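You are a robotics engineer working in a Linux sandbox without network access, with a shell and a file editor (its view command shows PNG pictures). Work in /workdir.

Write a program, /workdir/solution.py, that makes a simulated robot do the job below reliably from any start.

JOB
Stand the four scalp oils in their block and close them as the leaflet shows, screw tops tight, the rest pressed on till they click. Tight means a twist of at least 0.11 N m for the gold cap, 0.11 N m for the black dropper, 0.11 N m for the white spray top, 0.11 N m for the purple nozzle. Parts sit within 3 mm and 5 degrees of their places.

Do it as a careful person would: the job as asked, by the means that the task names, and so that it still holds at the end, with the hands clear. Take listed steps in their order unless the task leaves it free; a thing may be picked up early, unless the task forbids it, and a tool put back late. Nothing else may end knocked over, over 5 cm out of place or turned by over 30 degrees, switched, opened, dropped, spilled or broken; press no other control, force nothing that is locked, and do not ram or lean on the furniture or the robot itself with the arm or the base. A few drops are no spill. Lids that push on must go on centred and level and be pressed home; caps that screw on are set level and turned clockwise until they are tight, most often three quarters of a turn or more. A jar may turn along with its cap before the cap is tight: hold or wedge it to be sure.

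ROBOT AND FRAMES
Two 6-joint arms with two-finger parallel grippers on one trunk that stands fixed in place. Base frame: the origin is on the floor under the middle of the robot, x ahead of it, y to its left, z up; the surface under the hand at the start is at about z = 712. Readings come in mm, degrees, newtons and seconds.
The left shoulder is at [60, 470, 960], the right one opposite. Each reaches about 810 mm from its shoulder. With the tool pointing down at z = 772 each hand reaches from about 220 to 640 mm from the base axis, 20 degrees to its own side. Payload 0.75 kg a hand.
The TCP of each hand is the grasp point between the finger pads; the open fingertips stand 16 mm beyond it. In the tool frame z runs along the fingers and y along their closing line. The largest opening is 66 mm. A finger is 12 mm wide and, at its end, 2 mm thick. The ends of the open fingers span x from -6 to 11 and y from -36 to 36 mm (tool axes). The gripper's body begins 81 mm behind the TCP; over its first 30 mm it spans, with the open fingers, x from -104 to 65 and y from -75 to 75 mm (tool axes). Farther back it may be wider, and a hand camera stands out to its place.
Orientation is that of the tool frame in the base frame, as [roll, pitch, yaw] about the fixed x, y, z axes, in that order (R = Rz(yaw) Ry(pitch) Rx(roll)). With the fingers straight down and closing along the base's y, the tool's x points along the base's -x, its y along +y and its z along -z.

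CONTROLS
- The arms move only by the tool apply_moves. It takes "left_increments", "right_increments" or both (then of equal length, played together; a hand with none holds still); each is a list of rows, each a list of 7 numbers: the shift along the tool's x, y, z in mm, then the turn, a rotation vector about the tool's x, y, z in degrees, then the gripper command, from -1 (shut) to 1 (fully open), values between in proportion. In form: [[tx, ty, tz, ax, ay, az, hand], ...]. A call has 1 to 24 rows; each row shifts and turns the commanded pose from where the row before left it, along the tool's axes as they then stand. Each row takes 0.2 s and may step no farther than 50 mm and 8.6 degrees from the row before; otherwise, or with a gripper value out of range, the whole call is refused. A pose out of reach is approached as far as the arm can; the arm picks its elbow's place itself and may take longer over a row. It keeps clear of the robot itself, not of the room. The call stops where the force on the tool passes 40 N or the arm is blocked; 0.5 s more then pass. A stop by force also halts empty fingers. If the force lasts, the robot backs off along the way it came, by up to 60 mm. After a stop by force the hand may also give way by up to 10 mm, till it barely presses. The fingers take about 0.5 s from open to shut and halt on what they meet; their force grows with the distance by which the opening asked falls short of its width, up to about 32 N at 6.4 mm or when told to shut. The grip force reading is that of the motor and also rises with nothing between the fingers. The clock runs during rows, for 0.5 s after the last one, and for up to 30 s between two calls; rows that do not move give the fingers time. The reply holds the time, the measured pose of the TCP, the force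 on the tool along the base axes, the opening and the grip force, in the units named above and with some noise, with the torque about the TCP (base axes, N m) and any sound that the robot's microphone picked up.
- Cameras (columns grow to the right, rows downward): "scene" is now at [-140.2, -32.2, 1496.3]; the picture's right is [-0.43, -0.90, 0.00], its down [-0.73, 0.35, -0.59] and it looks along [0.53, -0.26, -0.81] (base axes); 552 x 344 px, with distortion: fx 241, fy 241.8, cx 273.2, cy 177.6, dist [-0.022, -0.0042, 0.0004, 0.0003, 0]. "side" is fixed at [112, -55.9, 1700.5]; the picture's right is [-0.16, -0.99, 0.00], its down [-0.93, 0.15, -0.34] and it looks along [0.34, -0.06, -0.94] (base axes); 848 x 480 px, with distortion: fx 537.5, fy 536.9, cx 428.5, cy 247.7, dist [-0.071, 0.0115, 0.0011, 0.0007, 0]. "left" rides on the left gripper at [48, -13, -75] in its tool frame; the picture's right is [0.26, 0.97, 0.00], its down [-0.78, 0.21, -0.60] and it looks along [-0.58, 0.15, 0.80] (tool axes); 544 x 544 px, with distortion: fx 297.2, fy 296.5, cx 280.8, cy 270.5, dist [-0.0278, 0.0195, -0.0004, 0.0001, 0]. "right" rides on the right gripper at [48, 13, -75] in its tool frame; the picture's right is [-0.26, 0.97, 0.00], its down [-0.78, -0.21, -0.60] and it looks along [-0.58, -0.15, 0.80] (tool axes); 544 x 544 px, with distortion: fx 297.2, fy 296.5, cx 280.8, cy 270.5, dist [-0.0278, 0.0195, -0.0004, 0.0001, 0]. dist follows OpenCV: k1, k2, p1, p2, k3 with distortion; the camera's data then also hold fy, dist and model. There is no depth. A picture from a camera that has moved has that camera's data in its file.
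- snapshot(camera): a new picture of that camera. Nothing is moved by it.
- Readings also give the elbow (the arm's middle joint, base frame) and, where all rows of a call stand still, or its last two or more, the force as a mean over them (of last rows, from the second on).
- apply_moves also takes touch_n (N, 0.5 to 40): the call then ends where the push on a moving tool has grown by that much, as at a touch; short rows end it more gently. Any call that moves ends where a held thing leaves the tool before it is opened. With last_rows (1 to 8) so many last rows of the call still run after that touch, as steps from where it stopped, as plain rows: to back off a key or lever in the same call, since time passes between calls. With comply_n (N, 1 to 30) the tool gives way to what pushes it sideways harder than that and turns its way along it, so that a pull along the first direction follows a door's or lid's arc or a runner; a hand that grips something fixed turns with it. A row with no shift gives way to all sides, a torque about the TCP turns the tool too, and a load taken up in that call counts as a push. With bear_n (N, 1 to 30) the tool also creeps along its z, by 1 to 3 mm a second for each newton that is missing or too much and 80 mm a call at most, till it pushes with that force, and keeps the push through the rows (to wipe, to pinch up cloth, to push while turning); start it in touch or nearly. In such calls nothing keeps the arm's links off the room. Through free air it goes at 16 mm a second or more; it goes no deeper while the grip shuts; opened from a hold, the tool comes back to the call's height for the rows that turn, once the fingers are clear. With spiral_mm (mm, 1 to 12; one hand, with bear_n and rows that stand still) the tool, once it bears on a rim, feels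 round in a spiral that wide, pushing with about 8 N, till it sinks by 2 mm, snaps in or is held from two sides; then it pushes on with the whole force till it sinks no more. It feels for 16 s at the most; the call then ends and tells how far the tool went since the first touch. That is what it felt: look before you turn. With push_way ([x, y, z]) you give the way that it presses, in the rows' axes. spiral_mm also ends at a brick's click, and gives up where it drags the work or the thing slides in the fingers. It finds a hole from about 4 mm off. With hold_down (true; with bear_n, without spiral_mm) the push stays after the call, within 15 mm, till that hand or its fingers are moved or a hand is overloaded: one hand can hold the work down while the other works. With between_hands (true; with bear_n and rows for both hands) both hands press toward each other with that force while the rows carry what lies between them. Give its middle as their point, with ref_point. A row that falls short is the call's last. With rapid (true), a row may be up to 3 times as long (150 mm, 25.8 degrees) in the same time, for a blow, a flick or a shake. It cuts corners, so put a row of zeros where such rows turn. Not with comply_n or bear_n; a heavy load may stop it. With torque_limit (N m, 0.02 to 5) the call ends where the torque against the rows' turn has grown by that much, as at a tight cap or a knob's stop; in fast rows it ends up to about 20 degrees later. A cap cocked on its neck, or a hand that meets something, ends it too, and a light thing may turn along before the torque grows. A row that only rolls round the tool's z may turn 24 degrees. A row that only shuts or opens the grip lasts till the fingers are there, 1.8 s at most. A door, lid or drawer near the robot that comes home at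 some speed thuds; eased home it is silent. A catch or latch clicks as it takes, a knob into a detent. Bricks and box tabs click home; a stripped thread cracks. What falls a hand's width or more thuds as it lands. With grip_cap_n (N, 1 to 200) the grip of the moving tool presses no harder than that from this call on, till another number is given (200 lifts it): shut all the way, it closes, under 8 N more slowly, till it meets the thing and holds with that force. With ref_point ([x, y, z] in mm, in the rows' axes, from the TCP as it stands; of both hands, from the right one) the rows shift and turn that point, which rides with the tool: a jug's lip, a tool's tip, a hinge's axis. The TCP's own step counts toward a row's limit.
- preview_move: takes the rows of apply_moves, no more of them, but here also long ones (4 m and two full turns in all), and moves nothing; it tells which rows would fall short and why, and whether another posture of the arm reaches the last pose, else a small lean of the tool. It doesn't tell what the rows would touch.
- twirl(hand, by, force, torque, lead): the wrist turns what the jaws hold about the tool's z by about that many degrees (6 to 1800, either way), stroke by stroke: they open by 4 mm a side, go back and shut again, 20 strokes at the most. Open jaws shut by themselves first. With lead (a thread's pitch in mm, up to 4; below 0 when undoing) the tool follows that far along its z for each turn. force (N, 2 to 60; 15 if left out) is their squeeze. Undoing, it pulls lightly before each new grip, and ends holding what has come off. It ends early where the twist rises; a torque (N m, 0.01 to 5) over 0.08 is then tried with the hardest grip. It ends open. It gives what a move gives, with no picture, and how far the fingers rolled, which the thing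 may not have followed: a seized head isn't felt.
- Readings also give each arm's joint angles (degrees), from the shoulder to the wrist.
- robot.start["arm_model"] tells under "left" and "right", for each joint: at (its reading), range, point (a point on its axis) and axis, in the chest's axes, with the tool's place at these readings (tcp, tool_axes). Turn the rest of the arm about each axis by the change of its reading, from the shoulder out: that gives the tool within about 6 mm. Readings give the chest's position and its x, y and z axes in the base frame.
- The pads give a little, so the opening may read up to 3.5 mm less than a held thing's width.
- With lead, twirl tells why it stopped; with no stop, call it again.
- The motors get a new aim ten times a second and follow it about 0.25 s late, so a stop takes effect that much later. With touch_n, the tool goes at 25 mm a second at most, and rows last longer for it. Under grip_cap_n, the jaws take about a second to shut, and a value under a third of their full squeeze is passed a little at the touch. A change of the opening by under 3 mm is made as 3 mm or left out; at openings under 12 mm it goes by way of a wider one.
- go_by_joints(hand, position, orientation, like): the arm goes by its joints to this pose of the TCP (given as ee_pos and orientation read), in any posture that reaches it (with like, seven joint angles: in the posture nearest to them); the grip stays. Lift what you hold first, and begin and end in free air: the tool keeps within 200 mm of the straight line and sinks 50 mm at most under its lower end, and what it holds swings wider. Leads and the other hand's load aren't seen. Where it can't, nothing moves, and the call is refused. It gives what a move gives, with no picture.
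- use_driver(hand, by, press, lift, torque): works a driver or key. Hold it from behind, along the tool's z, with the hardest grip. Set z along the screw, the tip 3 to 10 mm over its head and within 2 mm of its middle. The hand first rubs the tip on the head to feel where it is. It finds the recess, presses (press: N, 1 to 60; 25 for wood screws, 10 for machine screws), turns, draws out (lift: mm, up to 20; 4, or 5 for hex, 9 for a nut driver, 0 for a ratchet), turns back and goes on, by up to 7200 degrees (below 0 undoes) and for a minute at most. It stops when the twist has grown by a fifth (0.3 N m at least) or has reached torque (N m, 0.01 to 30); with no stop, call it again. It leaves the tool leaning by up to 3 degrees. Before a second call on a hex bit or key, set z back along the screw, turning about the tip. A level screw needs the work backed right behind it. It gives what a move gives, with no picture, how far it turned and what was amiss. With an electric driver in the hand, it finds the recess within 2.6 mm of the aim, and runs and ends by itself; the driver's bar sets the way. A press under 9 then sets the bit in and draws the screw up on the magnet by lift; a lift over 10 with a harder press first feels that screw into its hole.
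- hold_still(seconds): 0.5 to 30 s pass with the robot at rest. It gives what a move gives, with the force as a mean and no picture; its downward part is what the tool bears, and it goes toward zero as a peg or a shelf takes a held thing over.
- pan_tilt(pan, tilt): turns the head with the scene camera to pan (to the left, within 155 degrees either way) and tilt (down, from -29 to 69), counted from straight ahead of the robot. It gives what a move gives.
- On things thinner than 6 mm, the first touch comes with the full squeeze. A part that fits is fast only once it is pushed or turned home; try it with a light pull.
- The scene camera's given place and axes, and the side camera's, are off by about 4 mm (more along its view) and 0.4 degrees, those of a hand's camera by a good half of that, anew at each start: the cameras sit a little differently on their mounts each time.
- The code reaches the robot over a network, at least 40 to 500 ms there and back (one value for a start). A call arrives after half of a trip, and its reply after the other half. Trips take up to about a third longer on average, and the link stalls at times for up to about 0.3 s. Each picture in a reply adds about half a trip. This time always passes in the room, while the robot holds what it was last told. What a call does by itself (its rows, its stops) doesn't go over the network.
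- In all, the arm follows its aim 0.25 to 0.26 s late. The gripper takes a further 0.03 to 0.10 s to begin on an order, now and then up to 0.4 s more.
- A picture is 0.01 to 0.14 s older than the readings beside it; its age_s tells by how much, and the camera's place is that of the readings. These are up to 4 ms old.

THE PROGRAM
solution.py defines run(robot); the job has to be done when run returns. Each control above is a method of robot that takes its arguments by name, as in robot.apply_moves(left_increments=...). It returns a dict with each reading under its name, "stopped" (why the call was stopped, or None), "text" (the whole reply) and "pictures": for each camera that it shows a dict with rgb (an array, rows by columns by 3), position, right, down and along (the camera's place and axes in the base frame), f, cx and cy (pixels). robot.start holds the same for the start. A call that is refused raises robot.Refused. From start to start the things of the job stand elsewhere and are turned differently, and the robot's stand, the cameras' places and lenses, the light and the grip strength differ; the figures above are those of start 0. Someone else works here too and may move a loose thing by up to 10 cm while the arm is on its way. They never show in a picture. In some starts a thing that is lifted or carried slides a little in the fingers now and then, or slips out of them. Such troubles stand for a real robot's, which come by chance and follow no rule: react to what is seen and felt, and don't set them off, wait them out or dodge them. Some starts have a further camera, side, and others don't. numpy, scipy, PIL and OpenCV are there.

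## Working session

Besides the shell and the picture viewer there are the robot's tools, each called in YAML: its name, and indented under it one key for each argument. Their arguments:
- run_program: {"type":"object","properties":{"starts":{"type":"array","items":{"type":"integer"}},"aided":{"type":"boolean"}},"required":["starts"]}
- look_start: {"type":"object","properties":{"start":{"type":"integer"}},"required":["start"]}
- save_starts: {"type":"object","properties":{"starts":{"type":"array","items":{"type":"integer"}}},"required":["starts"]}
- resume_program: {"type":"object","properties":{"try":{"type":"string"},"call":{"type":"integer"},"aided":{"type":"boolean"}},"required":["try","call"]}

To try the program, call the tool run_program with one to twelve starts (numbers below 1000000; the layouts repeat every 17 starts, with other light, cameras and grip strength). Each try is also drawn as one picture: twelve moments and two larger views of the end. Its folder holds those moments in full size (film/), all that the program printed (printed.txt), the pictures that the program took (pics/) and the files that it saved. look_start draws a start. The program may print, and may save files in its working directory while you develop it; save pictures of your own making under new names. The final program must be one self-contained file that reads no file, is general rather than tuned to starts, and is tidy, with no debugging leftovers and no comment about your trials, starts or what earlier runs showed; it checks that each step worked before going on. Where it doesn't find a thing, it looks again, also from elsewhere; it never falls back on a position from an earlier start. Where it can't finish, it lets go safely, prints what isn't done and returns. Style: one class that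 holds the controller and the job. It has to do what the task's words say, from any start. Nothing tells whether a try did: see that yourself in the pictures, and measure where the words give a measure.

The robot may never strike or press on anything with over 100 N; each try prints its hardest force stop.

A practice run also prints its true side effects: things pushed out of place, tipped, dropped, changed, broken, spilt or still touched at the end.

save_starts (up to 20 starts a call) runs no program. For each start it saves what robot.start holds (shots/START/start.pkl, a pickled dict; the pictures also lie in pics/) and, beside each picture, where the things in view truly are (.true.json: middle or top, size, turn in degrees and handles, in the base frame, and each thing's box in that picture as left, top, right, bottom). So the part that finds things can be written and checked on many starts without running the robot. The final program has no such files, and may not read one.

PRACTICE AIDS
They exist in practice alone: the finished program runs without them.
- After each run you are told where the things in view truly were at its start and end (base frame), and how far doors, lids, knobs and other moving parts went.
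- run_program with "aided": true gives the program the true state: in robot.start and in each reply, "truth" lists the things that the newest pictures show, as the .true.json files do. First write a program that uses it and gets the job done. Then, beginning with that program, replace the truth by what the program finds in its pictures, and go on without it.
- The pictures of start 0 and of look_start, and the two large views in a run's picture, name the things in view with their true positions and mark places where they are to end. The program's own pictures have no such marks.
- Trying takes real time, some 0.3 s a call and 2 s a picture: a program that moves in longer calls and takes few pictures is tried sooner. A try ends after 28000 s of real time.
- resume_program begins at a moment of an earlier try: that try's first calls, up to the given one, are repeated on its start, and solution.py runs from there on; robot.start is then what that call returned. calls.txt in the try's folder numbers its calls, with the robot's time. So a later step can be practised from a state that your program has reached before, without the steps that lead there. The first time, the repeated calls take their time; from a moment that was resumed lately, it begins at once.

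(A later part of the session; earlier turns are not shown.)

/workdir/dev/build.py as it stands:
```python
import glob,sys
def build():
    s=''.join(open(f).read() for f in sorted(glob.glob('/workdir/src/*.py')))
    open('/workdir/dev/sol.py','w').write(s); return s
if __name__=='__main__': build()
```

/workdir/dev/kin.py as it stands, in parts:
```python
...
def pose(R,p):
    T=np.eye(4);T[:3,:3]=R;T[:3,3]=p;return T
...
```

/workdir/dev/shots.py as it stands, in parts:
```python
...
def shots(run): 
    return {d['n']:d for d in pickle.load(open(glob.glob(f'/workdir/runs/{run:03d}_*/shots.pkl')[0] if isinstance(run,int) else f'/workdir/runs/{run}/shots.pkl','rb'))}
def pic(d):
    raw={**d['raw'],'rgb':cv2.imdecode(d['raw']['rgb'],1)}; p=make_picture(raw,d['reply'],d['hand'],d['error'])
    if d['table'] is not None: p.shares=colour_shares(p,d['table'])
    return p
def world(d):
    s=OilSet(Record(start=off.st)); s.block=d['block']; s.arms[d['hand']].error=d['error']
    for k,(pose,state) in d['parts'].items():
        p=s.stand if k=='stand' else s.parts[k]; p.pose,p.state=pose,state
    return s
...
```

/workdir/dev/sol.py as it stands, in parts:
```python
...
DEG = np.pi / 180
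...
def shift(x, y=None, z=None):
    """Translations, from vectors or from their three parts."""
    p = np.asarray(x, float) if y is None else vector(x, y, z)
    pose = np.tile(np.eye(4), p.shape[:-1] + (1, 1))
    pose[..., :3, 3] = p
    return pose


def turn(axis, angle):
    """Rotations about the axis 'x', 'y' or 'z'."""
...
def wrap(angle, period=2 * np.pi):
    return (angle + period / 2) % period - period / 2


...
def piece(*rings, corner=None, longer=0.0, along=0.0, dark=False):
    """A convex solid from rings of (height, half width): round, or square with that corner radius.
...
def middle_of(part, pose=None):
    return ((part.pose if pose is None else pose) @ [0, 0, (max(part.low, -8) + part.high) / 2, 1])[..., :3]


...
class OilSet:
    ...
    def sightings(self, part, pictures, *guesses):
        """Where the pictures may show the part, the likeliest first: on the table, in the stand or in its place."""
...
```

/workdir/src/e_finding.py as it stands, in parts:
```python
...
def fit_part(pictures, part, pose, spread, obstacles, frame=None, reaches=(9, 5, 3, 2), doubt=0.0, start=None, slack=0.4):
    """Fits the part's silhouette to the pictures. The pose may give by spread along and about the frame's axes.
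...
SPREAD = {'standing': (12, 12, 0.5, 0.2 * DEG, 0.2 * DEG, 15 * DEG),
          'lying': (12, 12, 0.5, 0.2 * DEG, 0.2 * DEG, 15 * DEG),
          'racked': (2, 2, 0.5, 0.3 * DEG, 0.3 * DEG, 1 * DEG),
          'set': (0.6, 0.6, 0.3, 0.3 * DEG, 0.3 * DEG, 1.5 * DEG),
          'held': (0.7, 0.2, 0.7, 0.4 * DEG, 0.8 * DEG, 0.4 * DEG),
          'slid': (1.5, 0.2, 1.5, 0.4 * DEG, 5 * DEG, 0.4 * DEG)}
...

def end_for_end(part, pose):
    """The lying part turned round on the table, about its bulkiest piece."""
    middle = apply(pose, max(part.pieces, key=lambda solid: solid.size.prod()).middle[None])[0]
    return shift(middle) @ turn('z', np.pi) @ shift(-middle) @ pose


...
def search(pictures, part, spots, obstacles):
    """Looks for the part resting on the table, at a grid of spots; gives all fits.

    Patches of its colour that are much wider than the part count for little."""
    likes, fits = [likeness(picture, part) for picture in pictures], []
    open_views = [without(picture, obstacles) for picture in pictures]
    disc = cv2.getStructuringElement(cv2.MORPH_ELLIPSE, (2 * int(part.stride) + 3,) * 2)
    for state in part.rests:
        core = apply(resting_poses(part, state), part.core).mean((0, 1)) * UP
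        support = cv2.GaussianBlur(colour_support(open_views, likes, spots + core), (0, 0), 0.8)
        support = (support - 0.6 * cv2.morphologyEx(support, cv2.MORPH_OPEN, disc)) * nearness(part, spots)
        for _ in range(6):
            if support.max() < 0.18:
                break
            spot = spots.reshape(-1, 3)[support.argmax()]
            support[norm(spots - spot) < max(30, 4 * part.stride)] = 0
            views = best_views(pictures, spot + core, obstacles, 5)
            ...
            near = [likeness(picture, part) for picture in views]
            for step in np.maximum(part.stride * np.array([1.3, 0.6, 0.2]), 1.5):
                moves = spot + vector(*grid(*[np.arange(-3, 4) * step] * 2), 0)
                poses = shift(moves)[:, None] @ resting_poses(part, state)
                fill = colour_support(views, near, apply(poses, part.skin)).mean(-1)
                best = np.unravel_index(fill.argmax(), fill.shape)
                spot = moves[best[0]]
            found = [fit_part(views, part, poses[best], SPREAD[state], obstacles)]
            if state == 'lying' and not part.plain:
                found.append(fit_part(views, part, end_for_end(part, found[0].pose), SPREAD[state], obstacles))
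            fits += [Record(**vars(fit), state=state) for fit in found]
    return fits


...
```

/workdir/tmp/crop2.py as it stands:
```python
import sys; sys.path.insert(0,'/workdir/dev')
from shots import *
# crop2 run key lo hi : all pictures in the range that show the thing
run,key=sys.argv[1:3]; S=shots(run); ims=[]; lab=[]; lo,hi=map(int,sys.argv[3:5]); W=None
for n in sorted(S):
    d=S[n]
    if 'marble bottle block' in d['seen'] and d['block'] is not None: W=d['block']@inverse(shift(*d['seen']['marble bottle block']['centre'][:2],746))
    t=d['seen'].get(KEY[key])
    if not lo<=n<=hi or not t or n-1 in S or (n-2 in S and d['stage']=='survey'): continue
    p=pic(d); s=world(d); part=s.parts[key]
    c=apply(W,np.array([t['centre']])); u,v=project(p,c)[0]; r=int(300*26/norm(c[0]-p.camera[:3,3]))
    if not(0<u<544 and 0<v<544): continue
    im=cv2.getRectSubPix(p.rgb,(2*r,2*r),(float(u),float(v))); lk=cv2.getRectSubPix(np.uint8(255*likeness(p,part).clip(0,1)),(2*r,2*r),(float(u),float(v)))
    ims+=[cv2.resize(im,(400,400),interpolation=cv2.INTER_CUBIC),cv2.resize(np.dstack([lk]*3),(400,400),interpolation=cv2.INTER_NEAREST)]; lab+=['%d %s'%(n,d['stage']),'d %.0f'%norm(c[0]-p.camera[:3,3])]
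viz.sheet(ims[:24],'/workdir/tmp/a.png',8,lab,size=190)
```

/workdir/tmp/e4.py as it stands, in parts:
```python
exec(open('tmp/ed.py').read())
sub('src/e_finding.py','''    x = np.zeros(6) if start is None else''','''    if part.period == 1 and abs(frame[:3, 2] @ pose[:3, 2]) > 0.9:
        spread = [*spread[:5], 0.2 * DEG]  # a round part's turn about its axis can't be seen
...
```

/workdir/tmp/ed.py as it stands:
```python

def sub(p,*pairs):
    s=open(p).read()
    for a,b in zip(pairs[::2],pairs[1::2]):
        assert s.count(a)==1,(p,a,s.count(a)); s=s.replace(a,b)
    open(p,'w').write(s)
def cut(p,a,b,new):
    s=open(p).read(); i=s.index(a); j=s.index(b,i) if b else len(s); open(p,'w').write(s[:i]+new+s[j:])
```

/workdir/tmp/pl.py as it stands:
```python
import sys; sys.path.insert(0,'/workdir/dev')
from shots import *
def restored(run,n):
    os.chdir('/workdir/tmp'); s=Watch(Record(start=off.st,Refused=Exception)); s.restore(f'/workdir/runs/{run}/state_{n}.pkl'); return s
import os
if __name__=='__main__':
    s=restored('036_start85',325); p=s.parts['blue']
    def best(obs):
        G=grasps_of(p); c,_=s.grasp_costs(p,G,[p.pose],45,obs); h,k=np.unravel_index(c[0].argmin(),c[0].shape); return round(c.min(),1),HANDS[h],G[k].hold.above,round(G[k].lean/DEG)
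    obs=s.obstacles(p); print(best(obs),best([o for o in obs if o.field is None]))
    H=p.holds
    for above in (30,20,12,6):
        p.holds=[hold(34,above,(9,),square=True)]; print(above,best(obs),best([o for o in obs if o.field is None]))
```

run_program:
  starts: [106,107,108,109,110,111,112,113]
  aided: true

```text
start 106: the program ran to its end; ended at 1846 s after 1232 calls; force stops 0; side effects: none; picture: runs/040_start106/film.png
truly, at the start (base frame, mm): brown square bottle middle [414.0, 138.0, 752.0], turned -163.0 degrees; blue square bottle middle [639.0, 422.0, 752.0], turned 145.0 degrees; green square bottle middle [339.0, 86.0, 760.0], turned -47.0 degrees; pink square bottle middle [300.0, 237.0, 762.0], turned 2.0 degrees; roller ball plug middle [545.0, -131.0, 795.0], turned 1.0 degrees; gold cap middle [426.0, 202.0, 724.0], turned -141.0 degrees; black dropper middle [546.0, -186.0, 787.0], turned 1.0 degrees; white spray top middle [546.0, -241.0, 776.0], turned 1.0 degrees; clear spray cover middle [405.0, 4.0, 724.0], turned 165.0 degrees; purple nozzle middle [393.0, -248.0, 723.0], turned 114.0 degrees; red tip cap middle [299.0, 10.0, 719.0], turned 80.0 degrees; copper spoon middle [346.0, -692.0, 720.0], turned 90.0 degrees; brass leg middle [346.0, -550.0, 765.0], turned 0.0 degrees; red candle cup middle [346.0, -835.0, 727.0], turned 0.0 degrees; marble bottle block middle [496.0, 90.0, 729.0], turned -90.0 degrees; warmer base middle [496.0, -710.0, 722.0], turned -90.0 degrees
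truly, at the end (base frame, mm): brown square bottle middle [496.0, 186.0, 760.0], turned -93.0 degrees; blue square bottle middle [496.0, 124.0, 760.0], turned 88.0 degrees; green square bottle middle [496.0, 60.0, 768.0], turned -92.0 degrees; pink square bottle middle [496.0, -6.0, 770.0], turned 89.0 degrees; roller ball plug middle [496.0, 186.0, 803.0], turned -15.0 degrees; gold cap middle [496.0, 186.0, 803.0], turned -144.0 degrees; black dropper middle [496.0, 124.0, 782.0], turned -143.0 degrees; white spray top middle [496.0, 60.0, 787.0], turned -128.0 degrees; clear spray cover middle [496.0, 60.0, 832.0], turned 160.0 degrees; purple nozzle middle [496.0, -6.0, 831.0], turned -44.0 degrees; red tip cap middle [496.0, -6.0, 850.0], turned 8.0 degrees; brass leg middle [346.0, -500.0, 765.0], turned 0.0 degrees; brass leg middle [346.0, -450.0, 765.0], turned 0.0 degrees; brass leg middle [346.0, -550.0, 765.0], turned 0.0 degrees; brass leg middle [346.0, -400.0, 765.0], turned 0.0 degrees; leg block middle [346.0, -475.0, 722.0], turned -90.0 degrees
428 s: the blue bottle left the fingers
784 s: the gold cap left the fingers
1046 s: the black dropper left the fingers
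1690 s: the red tip cap left the fingers
All four oils stand closed in their block.
calls 1232 pics 342 sim 1846.0 real 1158 cpu 215

start 107: the program ran to its end; ended at 2314 s after 1182 calls; force stops 0; side effects: none; picture: runs/040_start107/film.png
truly, at the start (base frame, mm): brown square bottle middle [444.0, 304.0, 752.0], turned 31.0 degrees; blue square bottle middle [570.0, 216.0, 752.0], turned 146.0 degrees; green square bottle middle [618.0, 338.0, 760.0], turned -14.0 degrees; pink square bottle middle [317.0, 157.0, 762.0], turned -107.0 degrees; roller ball plug middle [409.0, -142.0, 795.0], turned 13.0 degrees; gold cap middle [590.0, 107.0, 724.0], turned -65.0 degrees; black dropper middle [422.0, -196.0, 787.0], turned 13.0 degrees; white spray top middle [435.0, -249.0, 776.0], turned 13.0 degrees; clear spray cover middle [313.0, 62.0, 724.0], turned 140.0 degrees; purple nozzle middle [290.0, -161.0, 723.0], turned -65.0 degrees; red tip cap middle [530.0, -261.0, 719.0], turned 71.0 degrees; marble bottle block middle [446.0, 90.0, 729.0], turned -90.0 degrees; dropper stand middle [422.0, -196.0, 752.0], turned -77.0 degrees; brass leg middle [296.0, -400.0, 765.0], turned 0.0 degrees; leaflet middle [762.0, 61.0, 845.0], turned -96.0 degrees; brass leg middle [296.0, -450.0, 765.0], turned 0.0 degrees
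truly, at the end (base frame, mm): brown square bottle middle [446.0, 186.0, 760.0], turned 0.0 degrees; blue square bottle middle [446.0, 124.0, 760.0], turned 88.0 degrees; green square bottle middle [446.0, 60.0, 768.0], turned -91.0 degrees; pink square bottle middle [446.0, -6.0, 770.0], turned 179.0 degrees; roller ball plug middle [446.0, 186.0, 803.0], turned 96.0 degrees; gold cap middle [446.0, 186.0, 803.0], turned 127.0 degrees; black dropper middle [446.0, 124.0, 782.0], turned -129.0 degrees; white spray top middle [446.0, 60.0, 787.0], turned 178.0 degrees; clear spray cover middle [446.0, 60.0, 832.0], turned 135.0 degrees; purple nozzle middle [446.0, -6.0, 831.0], turned -58.0 degrees; red tip cap middle [446.0, -6.0, 850.0], turned -7.0 degrees; brass leg middle [296.0, -500.0, 765.0], turned 0.0 degrees; brass leg middle [296.0, -450.0, 765.0], turned 0.0 degrees; brass leg middle [296.0, -550.0, 765.0], turned 0.0 degrees; brass leg middle [296.0, -400.0, 765.0], turned 0.0 degrees; leg block middle [296.0, -475.0, 722.0], turned -90.0 degrees
464 s: the brown bottle left the fingers
1562 s: the clear spray cover left the fingers
2044 s: the red tip cap left the fingers
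All four oils stand closed in their block.
calls 1182 pics 310 sim 2313.3 real 1232 cpu 200

start 108: the program ran to its end; ended at 2199 s after 1365 calls; force stops 0; side effects: none; picture: runs/040_start108/film.png
truly, at the start (base frame, mm): brown square bottle middle [322.0, 32.0, 752.0], turned -76.0 degrees; blue square bottle middle [537.0, 281.0, 752.0], turned -164.0 degrees; green square bottle middle [363.0, 275.0, 760.0], turned -98.0 degrees; pink square bottle middle [350.0, 193.0, 762.0], turned -15.0 degrees; roller ball plug middle [504.0, -145.0, 795.0], turned -10.0 degrees; gold cap middle [367.0, -58.0, 724.0], turned -25.0 degrees; black dropper middle [494.0, -199.0, 787.0], turned -10.0 degrees; white spray top middle [484.0, -253.0, 776.0], turned -10.0 degrees; clear spray cover middle [405.0, -311.0, 724.0], turned -111.0 degrees; purple nozzle middle [631.0, -88.0, 723.0], turned -116.0 degrees; red tip cap middle [384.0, 106.0, 719.0], turned -109.0 degrees; dropper stand middle [494.0, -199.0, 752.0], turned -100.0 degrees; brass leg middle [346.0, -450.0, 765.0], turned 0.0 degrees; marble bottle block middle [496.0, 40.0, 729.0], turned -90.0 degrees; brass leg middle [346.0, -500.0, 765.0], turned 0.0 degrees; brass leg middle [346.0, -550.0, 765.0], turned 0.0 degrees
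truly, at the end (base frame, mm): brown square bottle middle [496.0, 136.0, 760.0], turned -93.0 degrees; blue square bottle middle [496.0, 74.0, 760.0], turned 178.0 degrees; green square bottle middle [496.0, 10.0, 768.0], turned -92.0 degrees; pink square bottle middle [496.0, -57.0, 770.0], turned -90.0 degrees; roller ball plug middle [496.0, 136.0, 803.0], turned 14.0 degrees; gold cap middle [496.0, 136.0, 803.0], turned -59.0 degrees; black dropper middle [496.0, 74.0, 782.0], turned -127.0 degrees; white spray top middle [496.0, 10.0, 787.0], turned 159.0 degrees; clear spray cover middle [496.0, 10.0, 832.0], turned -146.0 degrees; purple nozzle middle [496.0, -57.0, 831.0], turned -47.0 degrees; red tip cap middle [496.0, -57.0, 850.0], turned 75.0 degrees; brass leg middle [346.0, -500.0, 765.0], turned 0.0 degrees; brass leg middle [346.0, -450.0, 765.0], turned 0.0 degrees; brass leg middle [346.0, -550.0, 765.0], turned 0.0 degrees; brass leg middle [346.0, -600.0, 765.0], turned 0.0 degrees; leg block middle [346.0, -525.0, 722.0], turned -90.0 degrees
401 s: the brown bottle left the fingers
644 s: the green bottle left the fingers
829 s: the pink bottle left the fingers
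1005 s: the roller ball plug left the fingers
1165 s: the roller ball plug is not where it was
All four oils stand closed in their block.
calls 1365 pics 386 sim 2198.6 real 1305 cpu 252

start 109: the program ran to its end; ended at 883 s after 423 calls; force stops 0; side effects: none; picture: runs/040_start109/film.png
truly, at the start (base frame, mm): brown square bottle middle [369.0, 146.0, 752.0], turned -36.0 degrees; blue square bottle middle [418.0, 417.0, 752.0], turned -104.0 degrees; green square bottle middle [606.0, 77.0, 760.0], turned 32.0 degrees; pink square bottle middle [365.0, 303.0, 762.0], turned -36.0 degrees; roller ball plug middle [416.0, -48.0, 795.0], turned -7.0 degrees; gold cap middle [541.0, 48.0, 724.0], turned 103.0 degrees; black dropper middle [410.0, -103.0, 787.0], turned -7.0 degrees; white spray top middle [403.0, -158.0, 776.0], turned -7.0 degrees; clear spray cover middle [504.0, -33.0, 724.0], turned -7.0 degrees; purple nozzle middle [247.0, -28.0, 723.0], turned 153.0 degrees; red tip cap middle [275.0, -124.0, 719.0], turned -71.0 degrees; marble bottle block middle [446.0, 140.0, 729.0], turned -90.0 degrees; dropper stand middle [410.0, -103.0, 752.0], turned -97.0 degrees; brass leg middle [296.0, -350.0, 765.0], turned 0.0 degrees; brass leg middle [296.0, -400.0, 765.0], turned 0.0 degrees; brass leg middle [296.0, -450.0, 765.0], turned 0.0 degrees
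truly, at the end (base frame, mm): brown square bottle middle [369.0, 146.0, 752.0], turned -36.0 degrees; blue square bottle middle [418.0, 417.0, 752.0], turned -104.0 degrees; green square bottle middle [606.0, 77.0, 760.0], turned 32.0 degrees; pink square bottle middle [365.0, 303.0, 762.0], turned -36.0 degrees; roller ball plug middle [416.0, -48.0, 795.0], turned -7.0 degrees; gold cap middle [450.0, 51.0, 733.0], turned 81.0 degrees; black dropper middle [410.0, -103.0, 787.0], turned -7.0 degrees; white spray top middle [403.0, -158.0, 776.0], turned -7.0 degrees; clear spray cover middle [504.0, -33.0, 724.0], turned -7.0 degrees; purple nozzle middle [247.0, -28.0, 723.0], turned 153.0 degrees; red tip cap middle [275.0, -124.0, 719.0], turned -71.0 degrees; brass leg middle [296.0, -500.0, 765.0], turned 0.0 degrees; brass leg middle [296.0, -450.0, 765.0], turned 0.0 degrees; brass leg middle [296.0, -400.0, 765.0], turned 0.0 degrees; brass leg middle [296.0, -350.0, 765.0], turned 0.0 degrees; leg block middle [296.0, -425.0, 722.0], turned -90.0 degrees
433 s: the gold cap left the fingers
Stopped: not found: gold cap
Not done: brown bottle, blue bottle, green bottle, pink bottle, roller ball plug, gold cap, black dropper, white spray top, clear spray cover, purple nozzle, red tip cap
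calls 423 pics 184 sim 883.0 real 651 cpu 149

start 110: the program ran to its end; ended at 1757 s after 1164 calls; force stops 0; side effects: none; picture: runs/040_start110/film.png
truly, at the start (base frame, mm): brown square bottle middle [412.0, 317.0, 752.0], turned -52.0 degrees; blue square bottle middle [355.0, 238.0, 752.0], turned -47.0 degrees; green square bottle middle [593.0, 131.0, 760.0], turned 26.0 degrees; pink square bottle middle [527.0, 303.0, 762.0], turned 35.0 degrees; roller ball plug middle [504.0, -107.0, 795.0], turned 2.0 degrees; gold cap middle [388.0, -327.0, 724.0], turned 17.0 degrees; black dropper middle [506.0, -162.0, 787.0], turned 2.0 degrees; white spray top middle [508.0, -217.0, 776.0], turned 2.0 degrees; clear spray cover middle [402.0, -243.0, 724.0], turned -43.0 degrees; purple nozzle middle [378.0, -129.0, 723.0], turned 67.0 degrees; red tip cap middle [340.0, -31.0, 719.0], turned 80.0 degrees; marble bottle block middle [446.0, 90.0, 729.0], turned -90.0 degrees; dropper stand middle [506.0, -162.0, 752.0], turned -88.0 degrees; brass leg middle [296.0, -400.0, 765.0], turned 0.0 degrees; brass leg middle [296.0, -450.0, 765.0], turned 0.0 degrees; brass leg middle [296.0, -500.0, 765.0], turned 0.0 degrees
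truly, at the end (base frame, mm): brown square bottle middle [446.0, 186.0, 760.0], turned -93.0 degrees; blue square bottle middle [446.0, 124.0, 760.0], turned -92.0 degrees; green square bottle middle [446.0, 60.0, 768.0], turned -2.0 degrees; pink square bottle middle [446.0, -6.0, 770.0], turned 90.0 degrees; roller ball plug middle [446.0, 186.0, 803.0], turned 75.0 degrees; gold cap middle [446.0, 186.0, 803.0], turned -19.0 degrees; black dropper middle [446.0, 124.0, 782.0], turned -112.0 degrees; white spray top middle [446.0, 60.0, 787.0], turned -127.0 degrees; clear spray cover middle [446.0, 60.0, 832.0], turned 73.0 degrees; purple nozzle middle [493.0, -207.0, 731.0], turned -173.0 degrees; red tip cap middle [340.0, -31.0, 719.0], turned 80.0 degrees; brass leg middle [296.0, -500.0, 765.0], turned 0.0 degrees; brass leg middle [296.0, -450.0, 765.0], turned 0.0 degrees; brass leg middle [296.0, -550.0, 765.0], turned 0.0 degrees; brass leg middle [296.0, -400.0, 765.0], turned 0.0 degrees; leg block middle [296.0, -475.0, 722.0], turned -90.0 degrees
539 s: the pink bottle left the fingers
1136 s: the white spray top left the fingers
1484 s: the purple nozzle left the fingers
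Stopped: not found: purple nozzle
Not done: purple nozzle, red tip cap
calls 1164 pics 347 sim 1756.8 real 1142 cpu 228

start 111: the program ran to its end; ended at 1864 s after 1255 calls; force stops 0; side effects: none; picture: runs/040_start111/film.png
truly, at the start (base frame, mm): brown square bottle middle [339.0, 178.0, 752.0], turned -4.0 degrees; blue square bottle middle [401.0, 491.0, 752.0], turned 129.0 degrees; green square bottle middle [241.0, 181.0, 760.0], turned 70.0 degrees; pink square bottle middle [339.0, 261.0, 762.0], turned 8.0 degrees; roller ball plug middle [509.0, -11.0, 795.0], turned -7.0 degrees; gold cap middle [552.0, 197.0, 724.0], turned -137.0 degrees; black dropper middle [502.0, -65.0, 787.0], turned -7.0 degrees; white spray top middle [495.0, -120.0, 776.0], turned -7.0 degrees; clear spray cover middle [522.0, 87.0, 724.0], turned -99.0 degrees; purple nozzle middle [235.0, 108.0, 723.0], turned -79.0 degrees; red tip cap middle [595.0, -178.0, 719.0], turned 17.0 degrees; marble bottle block middle [446.0, 190.0, 729.0], turned -90.0 degrees; dropper stand middle [502.0, -65.0, 752.0], turned -97.0 degrees; brass leg middle [296.0, -300.0, 765.0], turned 0.0 degrees; brass leg middle [296.0, -350.0, 765.0], turned 0.0 degrees; leaflet middle [746.0, 283.0, 845.0], turned -82.0 degrees
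truly, at the end (base frame, mm): brown square bottle middle [446.0, 286.0, 760.0], turned -2.0 degrees; blue square bottle middle [446.0, 224.0, 760.0], turned -90.0 degrees; green square bottle middle [446.0, 160.0, 768.0], turned -91.0 degrees; pink square bottle middle [446.0, 94.0, 770.0], turned -91.0 degrees; roller ball plug middle [446.0, 286.0, 803.0], turned -30.0 degrees; gold cap middle [446.0, 286.0, 803.0], turned -61.0 degrees; black dropper middle [446.0, 224.0, 782.0], turned -115.0 degrees; white spray top middle [446.0, 160.0, 787.0], turned -100.0 degrees; clear spray cover middle [446.0, 160.0, 832.0], turned -50.0 degrees; purple nozzle middle [446.0, 94.0, 831.0], turned -59.0 degrees; red tip cap middle [446.0, 94.0, 850.0], turned 100.0 degrees; brass leg middle [296.0, -450.0, 765.0], turned 0.0 degrees; brass leg middle [296.0, -400.0, 765.0], turned 0.0 degrees; brass leg middle [296.0, -350.0, 765.0], turned 0.0 degrees; copper spoon middle [296.0, -592.0, 720.0], turned 90.0 degrees; brass leg middle [296.0, -300.0, 765.0], turned 0.0 degrees
470 s: the left arm was stopped in row 3 (left hand): the held thing left the tool; the commanded pose is now the measured one
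482 s: the blue bottle is not where it was
697 s: the green bottle left the fingers
863 s: the pink bottle left the fingers
1064 s: the gold cap left the fingers
All four oils stand closed in their block.
calls 1255 pics 358 sim 1864.1 real 1211 cpu 237

start 112: the program ran to its end; ended at 2850 s after 1540 calls; force stops 0; side effects: none; picture: runs/040_start112/film.png
truly, at the start (base frame, mm): brown square bottle middle [237.0, 14.0, 752.0], turned -114.0 degrees; blue square bottle middle [504.0, 350.0, 752.0], turned -113.0 degrees; green square bottle middle [449.0, 444.0, 760.0], turned 98.0 degrees; pink square bottle middle [306.0, 324.0, 762.0], turned 42.0 degrees; roller ball plug middle [567.0, -119.0, 795.0], turned -19.0 degrees; gold cap middle [531.0, 17.0, 724.0], turned -53.0 degrees; black dropper middle [549.0, -171.0, 787.0], turned -19.0 degrees; white spray top middle [531.0, -223.0, 776.0], turned -19.0 degrees; clear spray cover middle [324.0, -274.0, 724.0], turned -29.0 degrees; purple nozzle middle [257.0, -96.0, 723.0], turned 62.0 degrees; red tip cap middle [359.0, -131.0, 719.0], turned -59.0 degrees; marble bottle block middle [446.0, 90.0, 729.0], turned -90.0 degrees; brass leg middle [296.0, -400.0, 765.0], turned 0.0 degrees; dropper stand middle [549.0, -171.0, 752.0], turned -109.0 degrees; brass leg middle [296.0, -450.0, 765.0], turned 0.0 degrees; leaflet middle [764.0, 117.0, 845.0], turned -94.0 degrees
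truly, at the end (base frame, mm): brown square bottle middle [446.0, 186.0, 760.0], turned -93.0 degrees; blue square bottle middle [446.0, 124.0, 760.0], turned 178.0 degrees; green square bottle middle [445.0, 60.0, 768.0], turned 0.0 degrees; pink square bottle middle [445.0, -6.0, 770.0], turned 90.0 degrees; roller ball plug middle [446.0, 186.0, 803.0], turned 47.0 degrees; gold cap middle [446.0, 186.0, 803.0], turned 149.0 degrees; black dropper middle [446.0, 124.0, 782.0], turned -127.0 degrees; white spray top middle [445.0, 60.0, 787.0], turned 140.0 degrees; clear spray cover middle [445.0, 60.0, 832.0], turned 115.0 degrees; purple nozzle middle [445.0, -6.0, 831.0], turned 95.0 degrees; red tip cap middle [445.0, -6.0, 850.0], turned 94.0 degrees; brass leg middle [296.0, -500.0, 765.0], turned 0.0 degrees; brass leg middle [296.0, -450.0, 765.0], turned 0.0 degrees; brass leg middle [296.0, -550.0, 765.0], turned 0.0 degrees; brass leg middle [296.0, -400.0, 765.0], turned 0.0 degrees; leg block middle [296.0, -475.0, 722.0], turned -90.0 degrees
654 s: the gold cap is not where it was
926 s: the blue bottle left the fingers
1181 s: the pink bottle left the fingers
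1464 s: the gold cap is not where it was
1974 s: the white spray top left the fingers
2348 s: the purple nozzle left the fingers
2657 s: the red tip cap is not where it was
All four oils stand closed in their block.
calls 1540 pics 495 sim 2849.8 real 1588 cpu 306

start 113: the program ran to its end; ended at 736 s after 392 calls; force stops 0; side effects: none; picture: runs/040_start113/film.png
truly, at the start (base frame, mm): brown square bottle middle [376.0, 182.0, 752.0], turned -112.0 degrees; blue square bottle middle [571.0, 323.0, 752.0], turned -82.0 degrees; green square bottle middle [311.0, 144.0, 760.0], turned 75.0 degrees; pink square bottle middle [395.0, 283.0, 762.0], turned -167.0 degrees; roller ball plug middle [435.0, -237.0, 795.0], turned -7.0 degrees; gold cap middle [518.0, -305.0, 724.0], turned -103.0 degrees; black dropper middle [429.0, -292.0, 787.0], turned -7.0 degrees; white spray top middle [422.0, -346.0, 776.0], turned -7.0 degrees; clear spray cover middle [523.0, -72.0, 724.0], turned 128.0 degrees; purple nozzle middle [549.0, -139.0, 723.0], turned -18.0 degrees; red tip cap middle [364.0, 56.0, 719.0], turned -67.0 degrees; marble bottle block middle [446.0, -10.0, 729.0], turned -90.0 degrees; dropper stand middle [429.0, -292.0, 752.0], turned -97.0 degrees; leaflet middle [736.0, -1.0, 845.0], turned -77.0 degrees; brass leg middle [296.0, -500.0, 765.0], turned 0.0 degrees
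truly, at the end (base frame, mm): brown square bottle middle [376.0, 182.0, 752.0], turned -112.0 degrees; blue square bottle middle [571.0, 323.0, 752.0], turned -82.0 degrees; green square bottle middle [311.0, 144.0, 760.0], turned 75.0 degrees; pink square bottle middle [395.0, 283.0, 762.0], turned -167.0 degrees; roller ball plug middle [435.0, -237.0, 795.0], turned -7.0 degrees; gold cap middle [518.0, -305.0, 724.0], turned -103.0 degrees; black dropper middle [429.0, -292.0, 787.0], turned -7.0 degrees; white spray top middle [422.0, -346.0, 776.0], turned -7.0 degrees; clear spray cover middle [452.0, -46.0, 732.0], turned 121.0 degrees; purple nozzle middle [549.0, -139.0, 723.0], turned -18.0 degrees; red tip cap middle [364.0, 56.0, 719.0], turned -67.0 degrees; brass leg middle [296.0, -500.0, 765.0], turned 0.0 degrees; brass leg middle [296.0, -550.0, 765.0], turned 0.0 degrees; brass leg middle [296.0, -600.0, 765.0], turned 1.0 degrees; brass leg middle [296.0, -650.0, 765.0], turned 0.0 degrees; leg block middle [296.0, -575.0, 722.0], turned -90.0 degrees
388 s: the clear spray cover left the fingers
Stopped: not found: clear spray cover
Not done: brown bottle, blue bottle, green bottle, pink bottle, roller ball plug, gold cap, black dropper, white spray top, clear spray cover, purple nozzle, red tip cap
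calls 392 pics 171 sim 735.8 real 604 cpu 139
```

```bash
cd /workdir; grep -a -B4 "FAILED.*not where" runs/040_start108/log.txt runs/040_start112/log.txt -h | cut -c1-150; echo; grep -a -B12 -A14 "FAILED.*left the tool" runs/040_start111/log.txt | cut -c1-170; grep -a DROP runs/040_start109/log.txt runs/040_start110/log.txt runs/040_start113/log.txt
```

```text
670/1150 == state plug
670/1150 plan plug left lean 65 w 16 set [491. 134. 801.] cost 9.2 1.1s
673/1165     off left 0.7 [-0.9  1.3 -3.5] [-63.  56.  56.  16.  45. 142.]
674/1165   refit s0.38 v1.00 [-0.7  0.6  0.1] err [-0.4 -0.3 -0.4] tilt 90/90 dyaw -102
674/1165 FAILED Failed('the roller ball plug is not where it was') ['mount', 'mount', 'transfer', 'pick', 'pick', 'refit', 'refit']
--
267/639 == state fetch
267/639 plan gold left lean -90 w 32 lying [345. 225. 724.] cost 13.3 9.3s RSS 748
269/654     off left 0.7 [-2.5 -2.6  0. ] [-40.  51.  66. -15.  35.  22.]
270/654   refit s0.05 v1.00 [ 0.8 -0.4 -0. ] err [-53.1  19.4   0.6] tilt 90/89 dyaw -22
270/654 FAILED Failed('the gold cap is not where it was') ['fetch_early', 'fetch_early', 'transfer', 'pick', 'pick', 'refit', 'refit']
--
745/1458 seated plug 0.2 err [-0.3  0.4  0.1] tilt 1/0 
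745/1458 == state gold
745/1458 plan gold left lean 50 w 25 set [446. 186. 791.] cost 5.4 0.2s
747/1464   refit s0.36 v1.00 [ 1.6  2.2 -0. ] err [12.9  1.8  0.4] tilt 90/89 dyaw -0
747/1464 FAILED Failed('the gold cap is not where it was') ['mount', 'mount', 'transfer', 'pick', 'pick', 'refit', 'refit']
--
1422/2653 seated nozzle 0.8 err [ 0.4 -0.1  0.8] tilt 0/0 
1422/2653 == state tip
1422/2653 plan tip right lean -85 w 13.6 set [445.  -6. 840.] cost 6.5 0.1s
1424/2657   refit s0.07 v1.00 [-0.3  0.2 -0. ] err [-63.1  14.8  -0. ] tilt 90/89 dyaw -31
1424/2657 FAILED Failed('the red tip cap is not where it was') ['mount', 'mount', 'transfer', 'pick', 'pick', 'refit', 'refit']

222/441     sink False 0.5:[-0.9  0.6  0.9] -2.0:[-0.4  0.5  0.4]
223/441   load s0.96 [-0.2 -0.2  0.1]  err [-0.  -0.1 -0. ] tilt 0/0 
227/446 inserted brown
231/456   seat brown [-0.1  0.  -0.1]
231/456 seated brown 0.4 err [-0.  -0.2  0.3] tilt 0/0 
231/456 == state blue
231/456 plan blue left lean 15 w 34 set [448. 225. 720.] cost 4.2 0.1s
233/460   refit s1.17 v1.00 [-0.1  0.1  0. ] err [0.4 0.2 0.1] tilt 0/0 
235/462   refit s1.15 v1.00 [-0.1  0.   0.2] err [0.3 0.2 0.3] tilt 0/0 
237/464   refit s1.14 v0.96 [-0.1  0.1 -0.3] err [0.3 0.2 0.1] tilt 0/0 
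240/468 picked gap 33.4 23.3
241/468   ! apply_moves ['heard: thud'] stopped in row 3 (left hand): the held thing left the tool; the commanded pose is now the 
241/470 FAILED Failed('the left arm was stopped in row 3 (left hand): the held thing left the tool; the commanded pose is now the measured one') ['mount', 'mount', 'trans
241/470 MAKE SAFE NoneType: None
244/474 == state blue
244/474 plan blue left lean 15 w 34 set [448. 225. 720.] cost 4.2 0.2s
247/482   refit s0.15 v1.00 [ 0.3 -0.  -0.1] err [-27.4  86.2  23.2] tilt 0/90 dyaw 20
247/482 FAILED Failed('the blue bottle is not where it was') ['mount', 'mount', 'transfer', 'pick', 'pick', 'refit', 'refit']
247/482 MAKE SAFE NoneType: None
250/486 == state survey
305/557 clutter 9514 bare 349
312/569   sight blue 12 lyi [431. 405.] 0.97 5.0 | lyi [431. 405.] 0.96 5.0 | lyi [431. 405.] 0.96 5.0
316/582   sight blue 2 lyi [431. 405.] 1.07 2.0 | lyi [431. 405.] 1.07 2.0 | lyi [431. 405.] 1.07 2.0
316/582 located blue lying err [ 0.1 -0.5  0.1] tilt 90/90 dyaw 90 RSS 511
316/582 == state blue
316/582 plan blue left lean 90 w 34 lying [231. -39. 729.] cost 10.2 2.2s RSS 700
319/596   refit s1.49 v1.00 [ 0.3 -0.5 -0.6] err [ 0.4 -1.  -0.5] tilt 90/90 dyaw 90
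runs/040_start109/log.txt:177/433 DROP gold [382.  39. 868.]
runs/040_start110/log.txt:304/539 DROP pink [523. 177. 931.]
runs/040_start110/log.txt:730/1136 DROP spray [ 502. -133.  939.]
runs/040_start110/log.txt:972/1484 DROP nozzle [ 413. -155.  834.]
runs/040_start113/log.txt:170/388 DROP cover [384. -25. 871.]
```

```bash
cd /workdir && grep -a "plug" runs/040_start108/log.txt | sed -n 1,40p | cut -c1-150 | grep -av seat; python3 tmp/crop2.py 040_start108 plug 655 680
```

```text
0/0 to drop [np.str_('green'), np.str_('plug'), np.str_('pink'), np.str_('brown')] RSS 91
124/273   sight plug 9 rac [ 499. -147.] 1.17 2.6 | lyi [684. 276.] 0.60 2.0 | lyi [ 454. -513.] 0.53 1.3
130/292   sight plug 2 rac [ 499. -147.] 1.15 1.7 | rac [ 499. -147.] 1.15 1.7 | lyi [685. 284.] 0.71 1.0
130/292 located plug racked err [-0.1 -0.1  0.8] tilt 0/0 
576/988 == state plug
576/988 plan plug right lean 10 w 16 standing [301.  38. 720.] cost 8.2 0.4s
589/1005 DROP plug [366.  -2. 876.]
589/1005 FAILED Failed('the roller ball plug left the fingers') ['mount', 'mount', 'transfer', 'put_down', 'put_down', 'bring', 'lose']
657/1113   sight plug 12 lyi [403. -88.] 0.44 4.0 | sta [404. -92.] 0.42 4.0 | lyi [403. -90.] 0.42 4.0
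670/1150   sight plug 2 lyi [404. -91.] 0.66 2.0 | lyi [406. -91.] 0.56 2.0 | lyi [405. -91.] 0.53 2.0
670/1150 located plug lying err [ 0.4 -0.9 -0.5] tilt 90/90 dyaw -100 RSS 574
670/1150 == state plug
670/1150 plan plug left lean 65 w 16 set [491. 134. 801.] cost 9.2 1.1s
674/1165 FAILED Failed('the roller ball plug is not where it was') ['mount', 'mount', 'transfer', 'pick', 'pick', 'refit', 'refit']
739/1258   sight plug 12 lyi [404. -92.] 0.64 5.0 | lyi [407. -90.] 0.61 5.0 | sta [404. -91.] 0.53 5.0
744/1274   sight plug 2 lyi [404. -90.] 0.97 2.0 | lyi [404. -90.] 0.97 2.0 | lyi [404. -91.] 0.63 2.0
744/1274 located plug lying err [ 0.5 -0.3  0.5] tilt 90/90 dyaw -1
744/1274 == state plug
744/1274 plan plug right lean -85 w 16 lying [304.  40. 720.] cost 10.2 0.7s
767/1306 plan plug left lean -65 w 16 set [491. 134. 801.] cost 6.0 0.0s
806/1359 inserted plug
```

View /workdir/tmp/a.png

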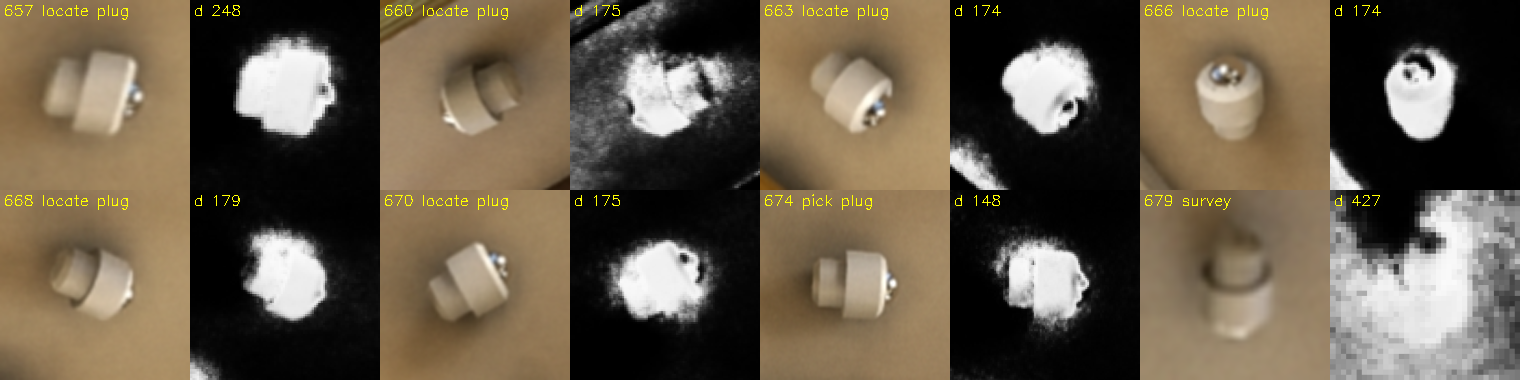

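```bash
cd /workdir && python3 - <<'E'
exec(open('tmp/ed.py').read())
sub('src/e_finding.py','''def end_for_end(part, pose):
    """The lying part turned round on the table, about its bulkiest piece."""''','''def swung(part, pose, angle):
    """The lying part turned on the table, about its bulkiest piece."""''',
"return shift(middle) @ turn('z', np.pi) @ shift(-middle) @ pose","return shift(middle) @ turn('z', angle) @ shift(-middle) @ pose",
"""            if state == 'lying' and not part.plain:
                found.append(fit_part(views, part, end_for_end(part, found[0].pose), SPREAD[state], obstacles))
""","""            if state == 'lying':
                found += [fit_part(views, part, swung(part, found[0].pose, angle), SPREAD[state], obstacles)
                          for angle in swings]
""","""    for state in part.rests:
        core =""","""    swings = np.arange(0, 180 if part.plain else 360, 60 if part.high - part.low < 35 else 180)[1:] * DEG
    for state in part.rests:
        core =""")
E
python3 dev/build.py; cd tmp; cat > t5.py <<'E'
from pl import *
run='040_start108'; S=shots(run)
for pair in ((666,663),(670,666),(660,668),(668,670),(660,663)):
    s=world(S[pair[0]]); s.stand.pose=s.stand.pose; P=[pic(S[n]) for n in pair]; part=s.parts['plug']; t=time.time()
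    F=s.sightings(part,P); tr=S[666]['seen'][KEY['plug']]
    print(pair,[(f.state,middle_of(part,f.pose)[:2].round().tolist(),round(f.score,2),round(wrap(np.arctan2(f.pose[1,2],f.pose[0,2])-(tr['yaw']-90)*DEG)/DEG)) for f in F[:3]],round(time.time()-t,1))
E
python3 t5.py | sed 's/np.float64//g'
```

```text
(666, 663) [('lying', [404.0, -90.0], (1.03), 0), ('lying', [406.0, -88.0], (0.76), 156), ('lying', [406.0, -88.0], (0.66), -124)] 0.7
(670, 666) [('lying', [405.0, -90.0], (1.02), -1), ('lying', [403.0, -92.0], (0.72), 177), ('lying', [403.0, -91.0], (0.62), 118)] 0.6
(660, 668) [('lying', [404.0, -92.0], (0.64), -26), ('standing', [535.0, -478.0], (0.6), -35), ('standing', [405.0, -91.0], (0.58), 168)] 0.9
(668, 670) [('lying', [405.0, -90.0], (0.87), -1), ('lying', [405.0, -91.0], (0.6), -37), ('lying', [404.0, -92.0], (0.53), 149)] 0.8
(660, 663) [('lying', [404.0, -90.0], (0.86), 2), ('standing', [535.0, -478.0], (0.6), -35), ('lying', [404.0, -92.0], (0.52), -26)] 0.9
```

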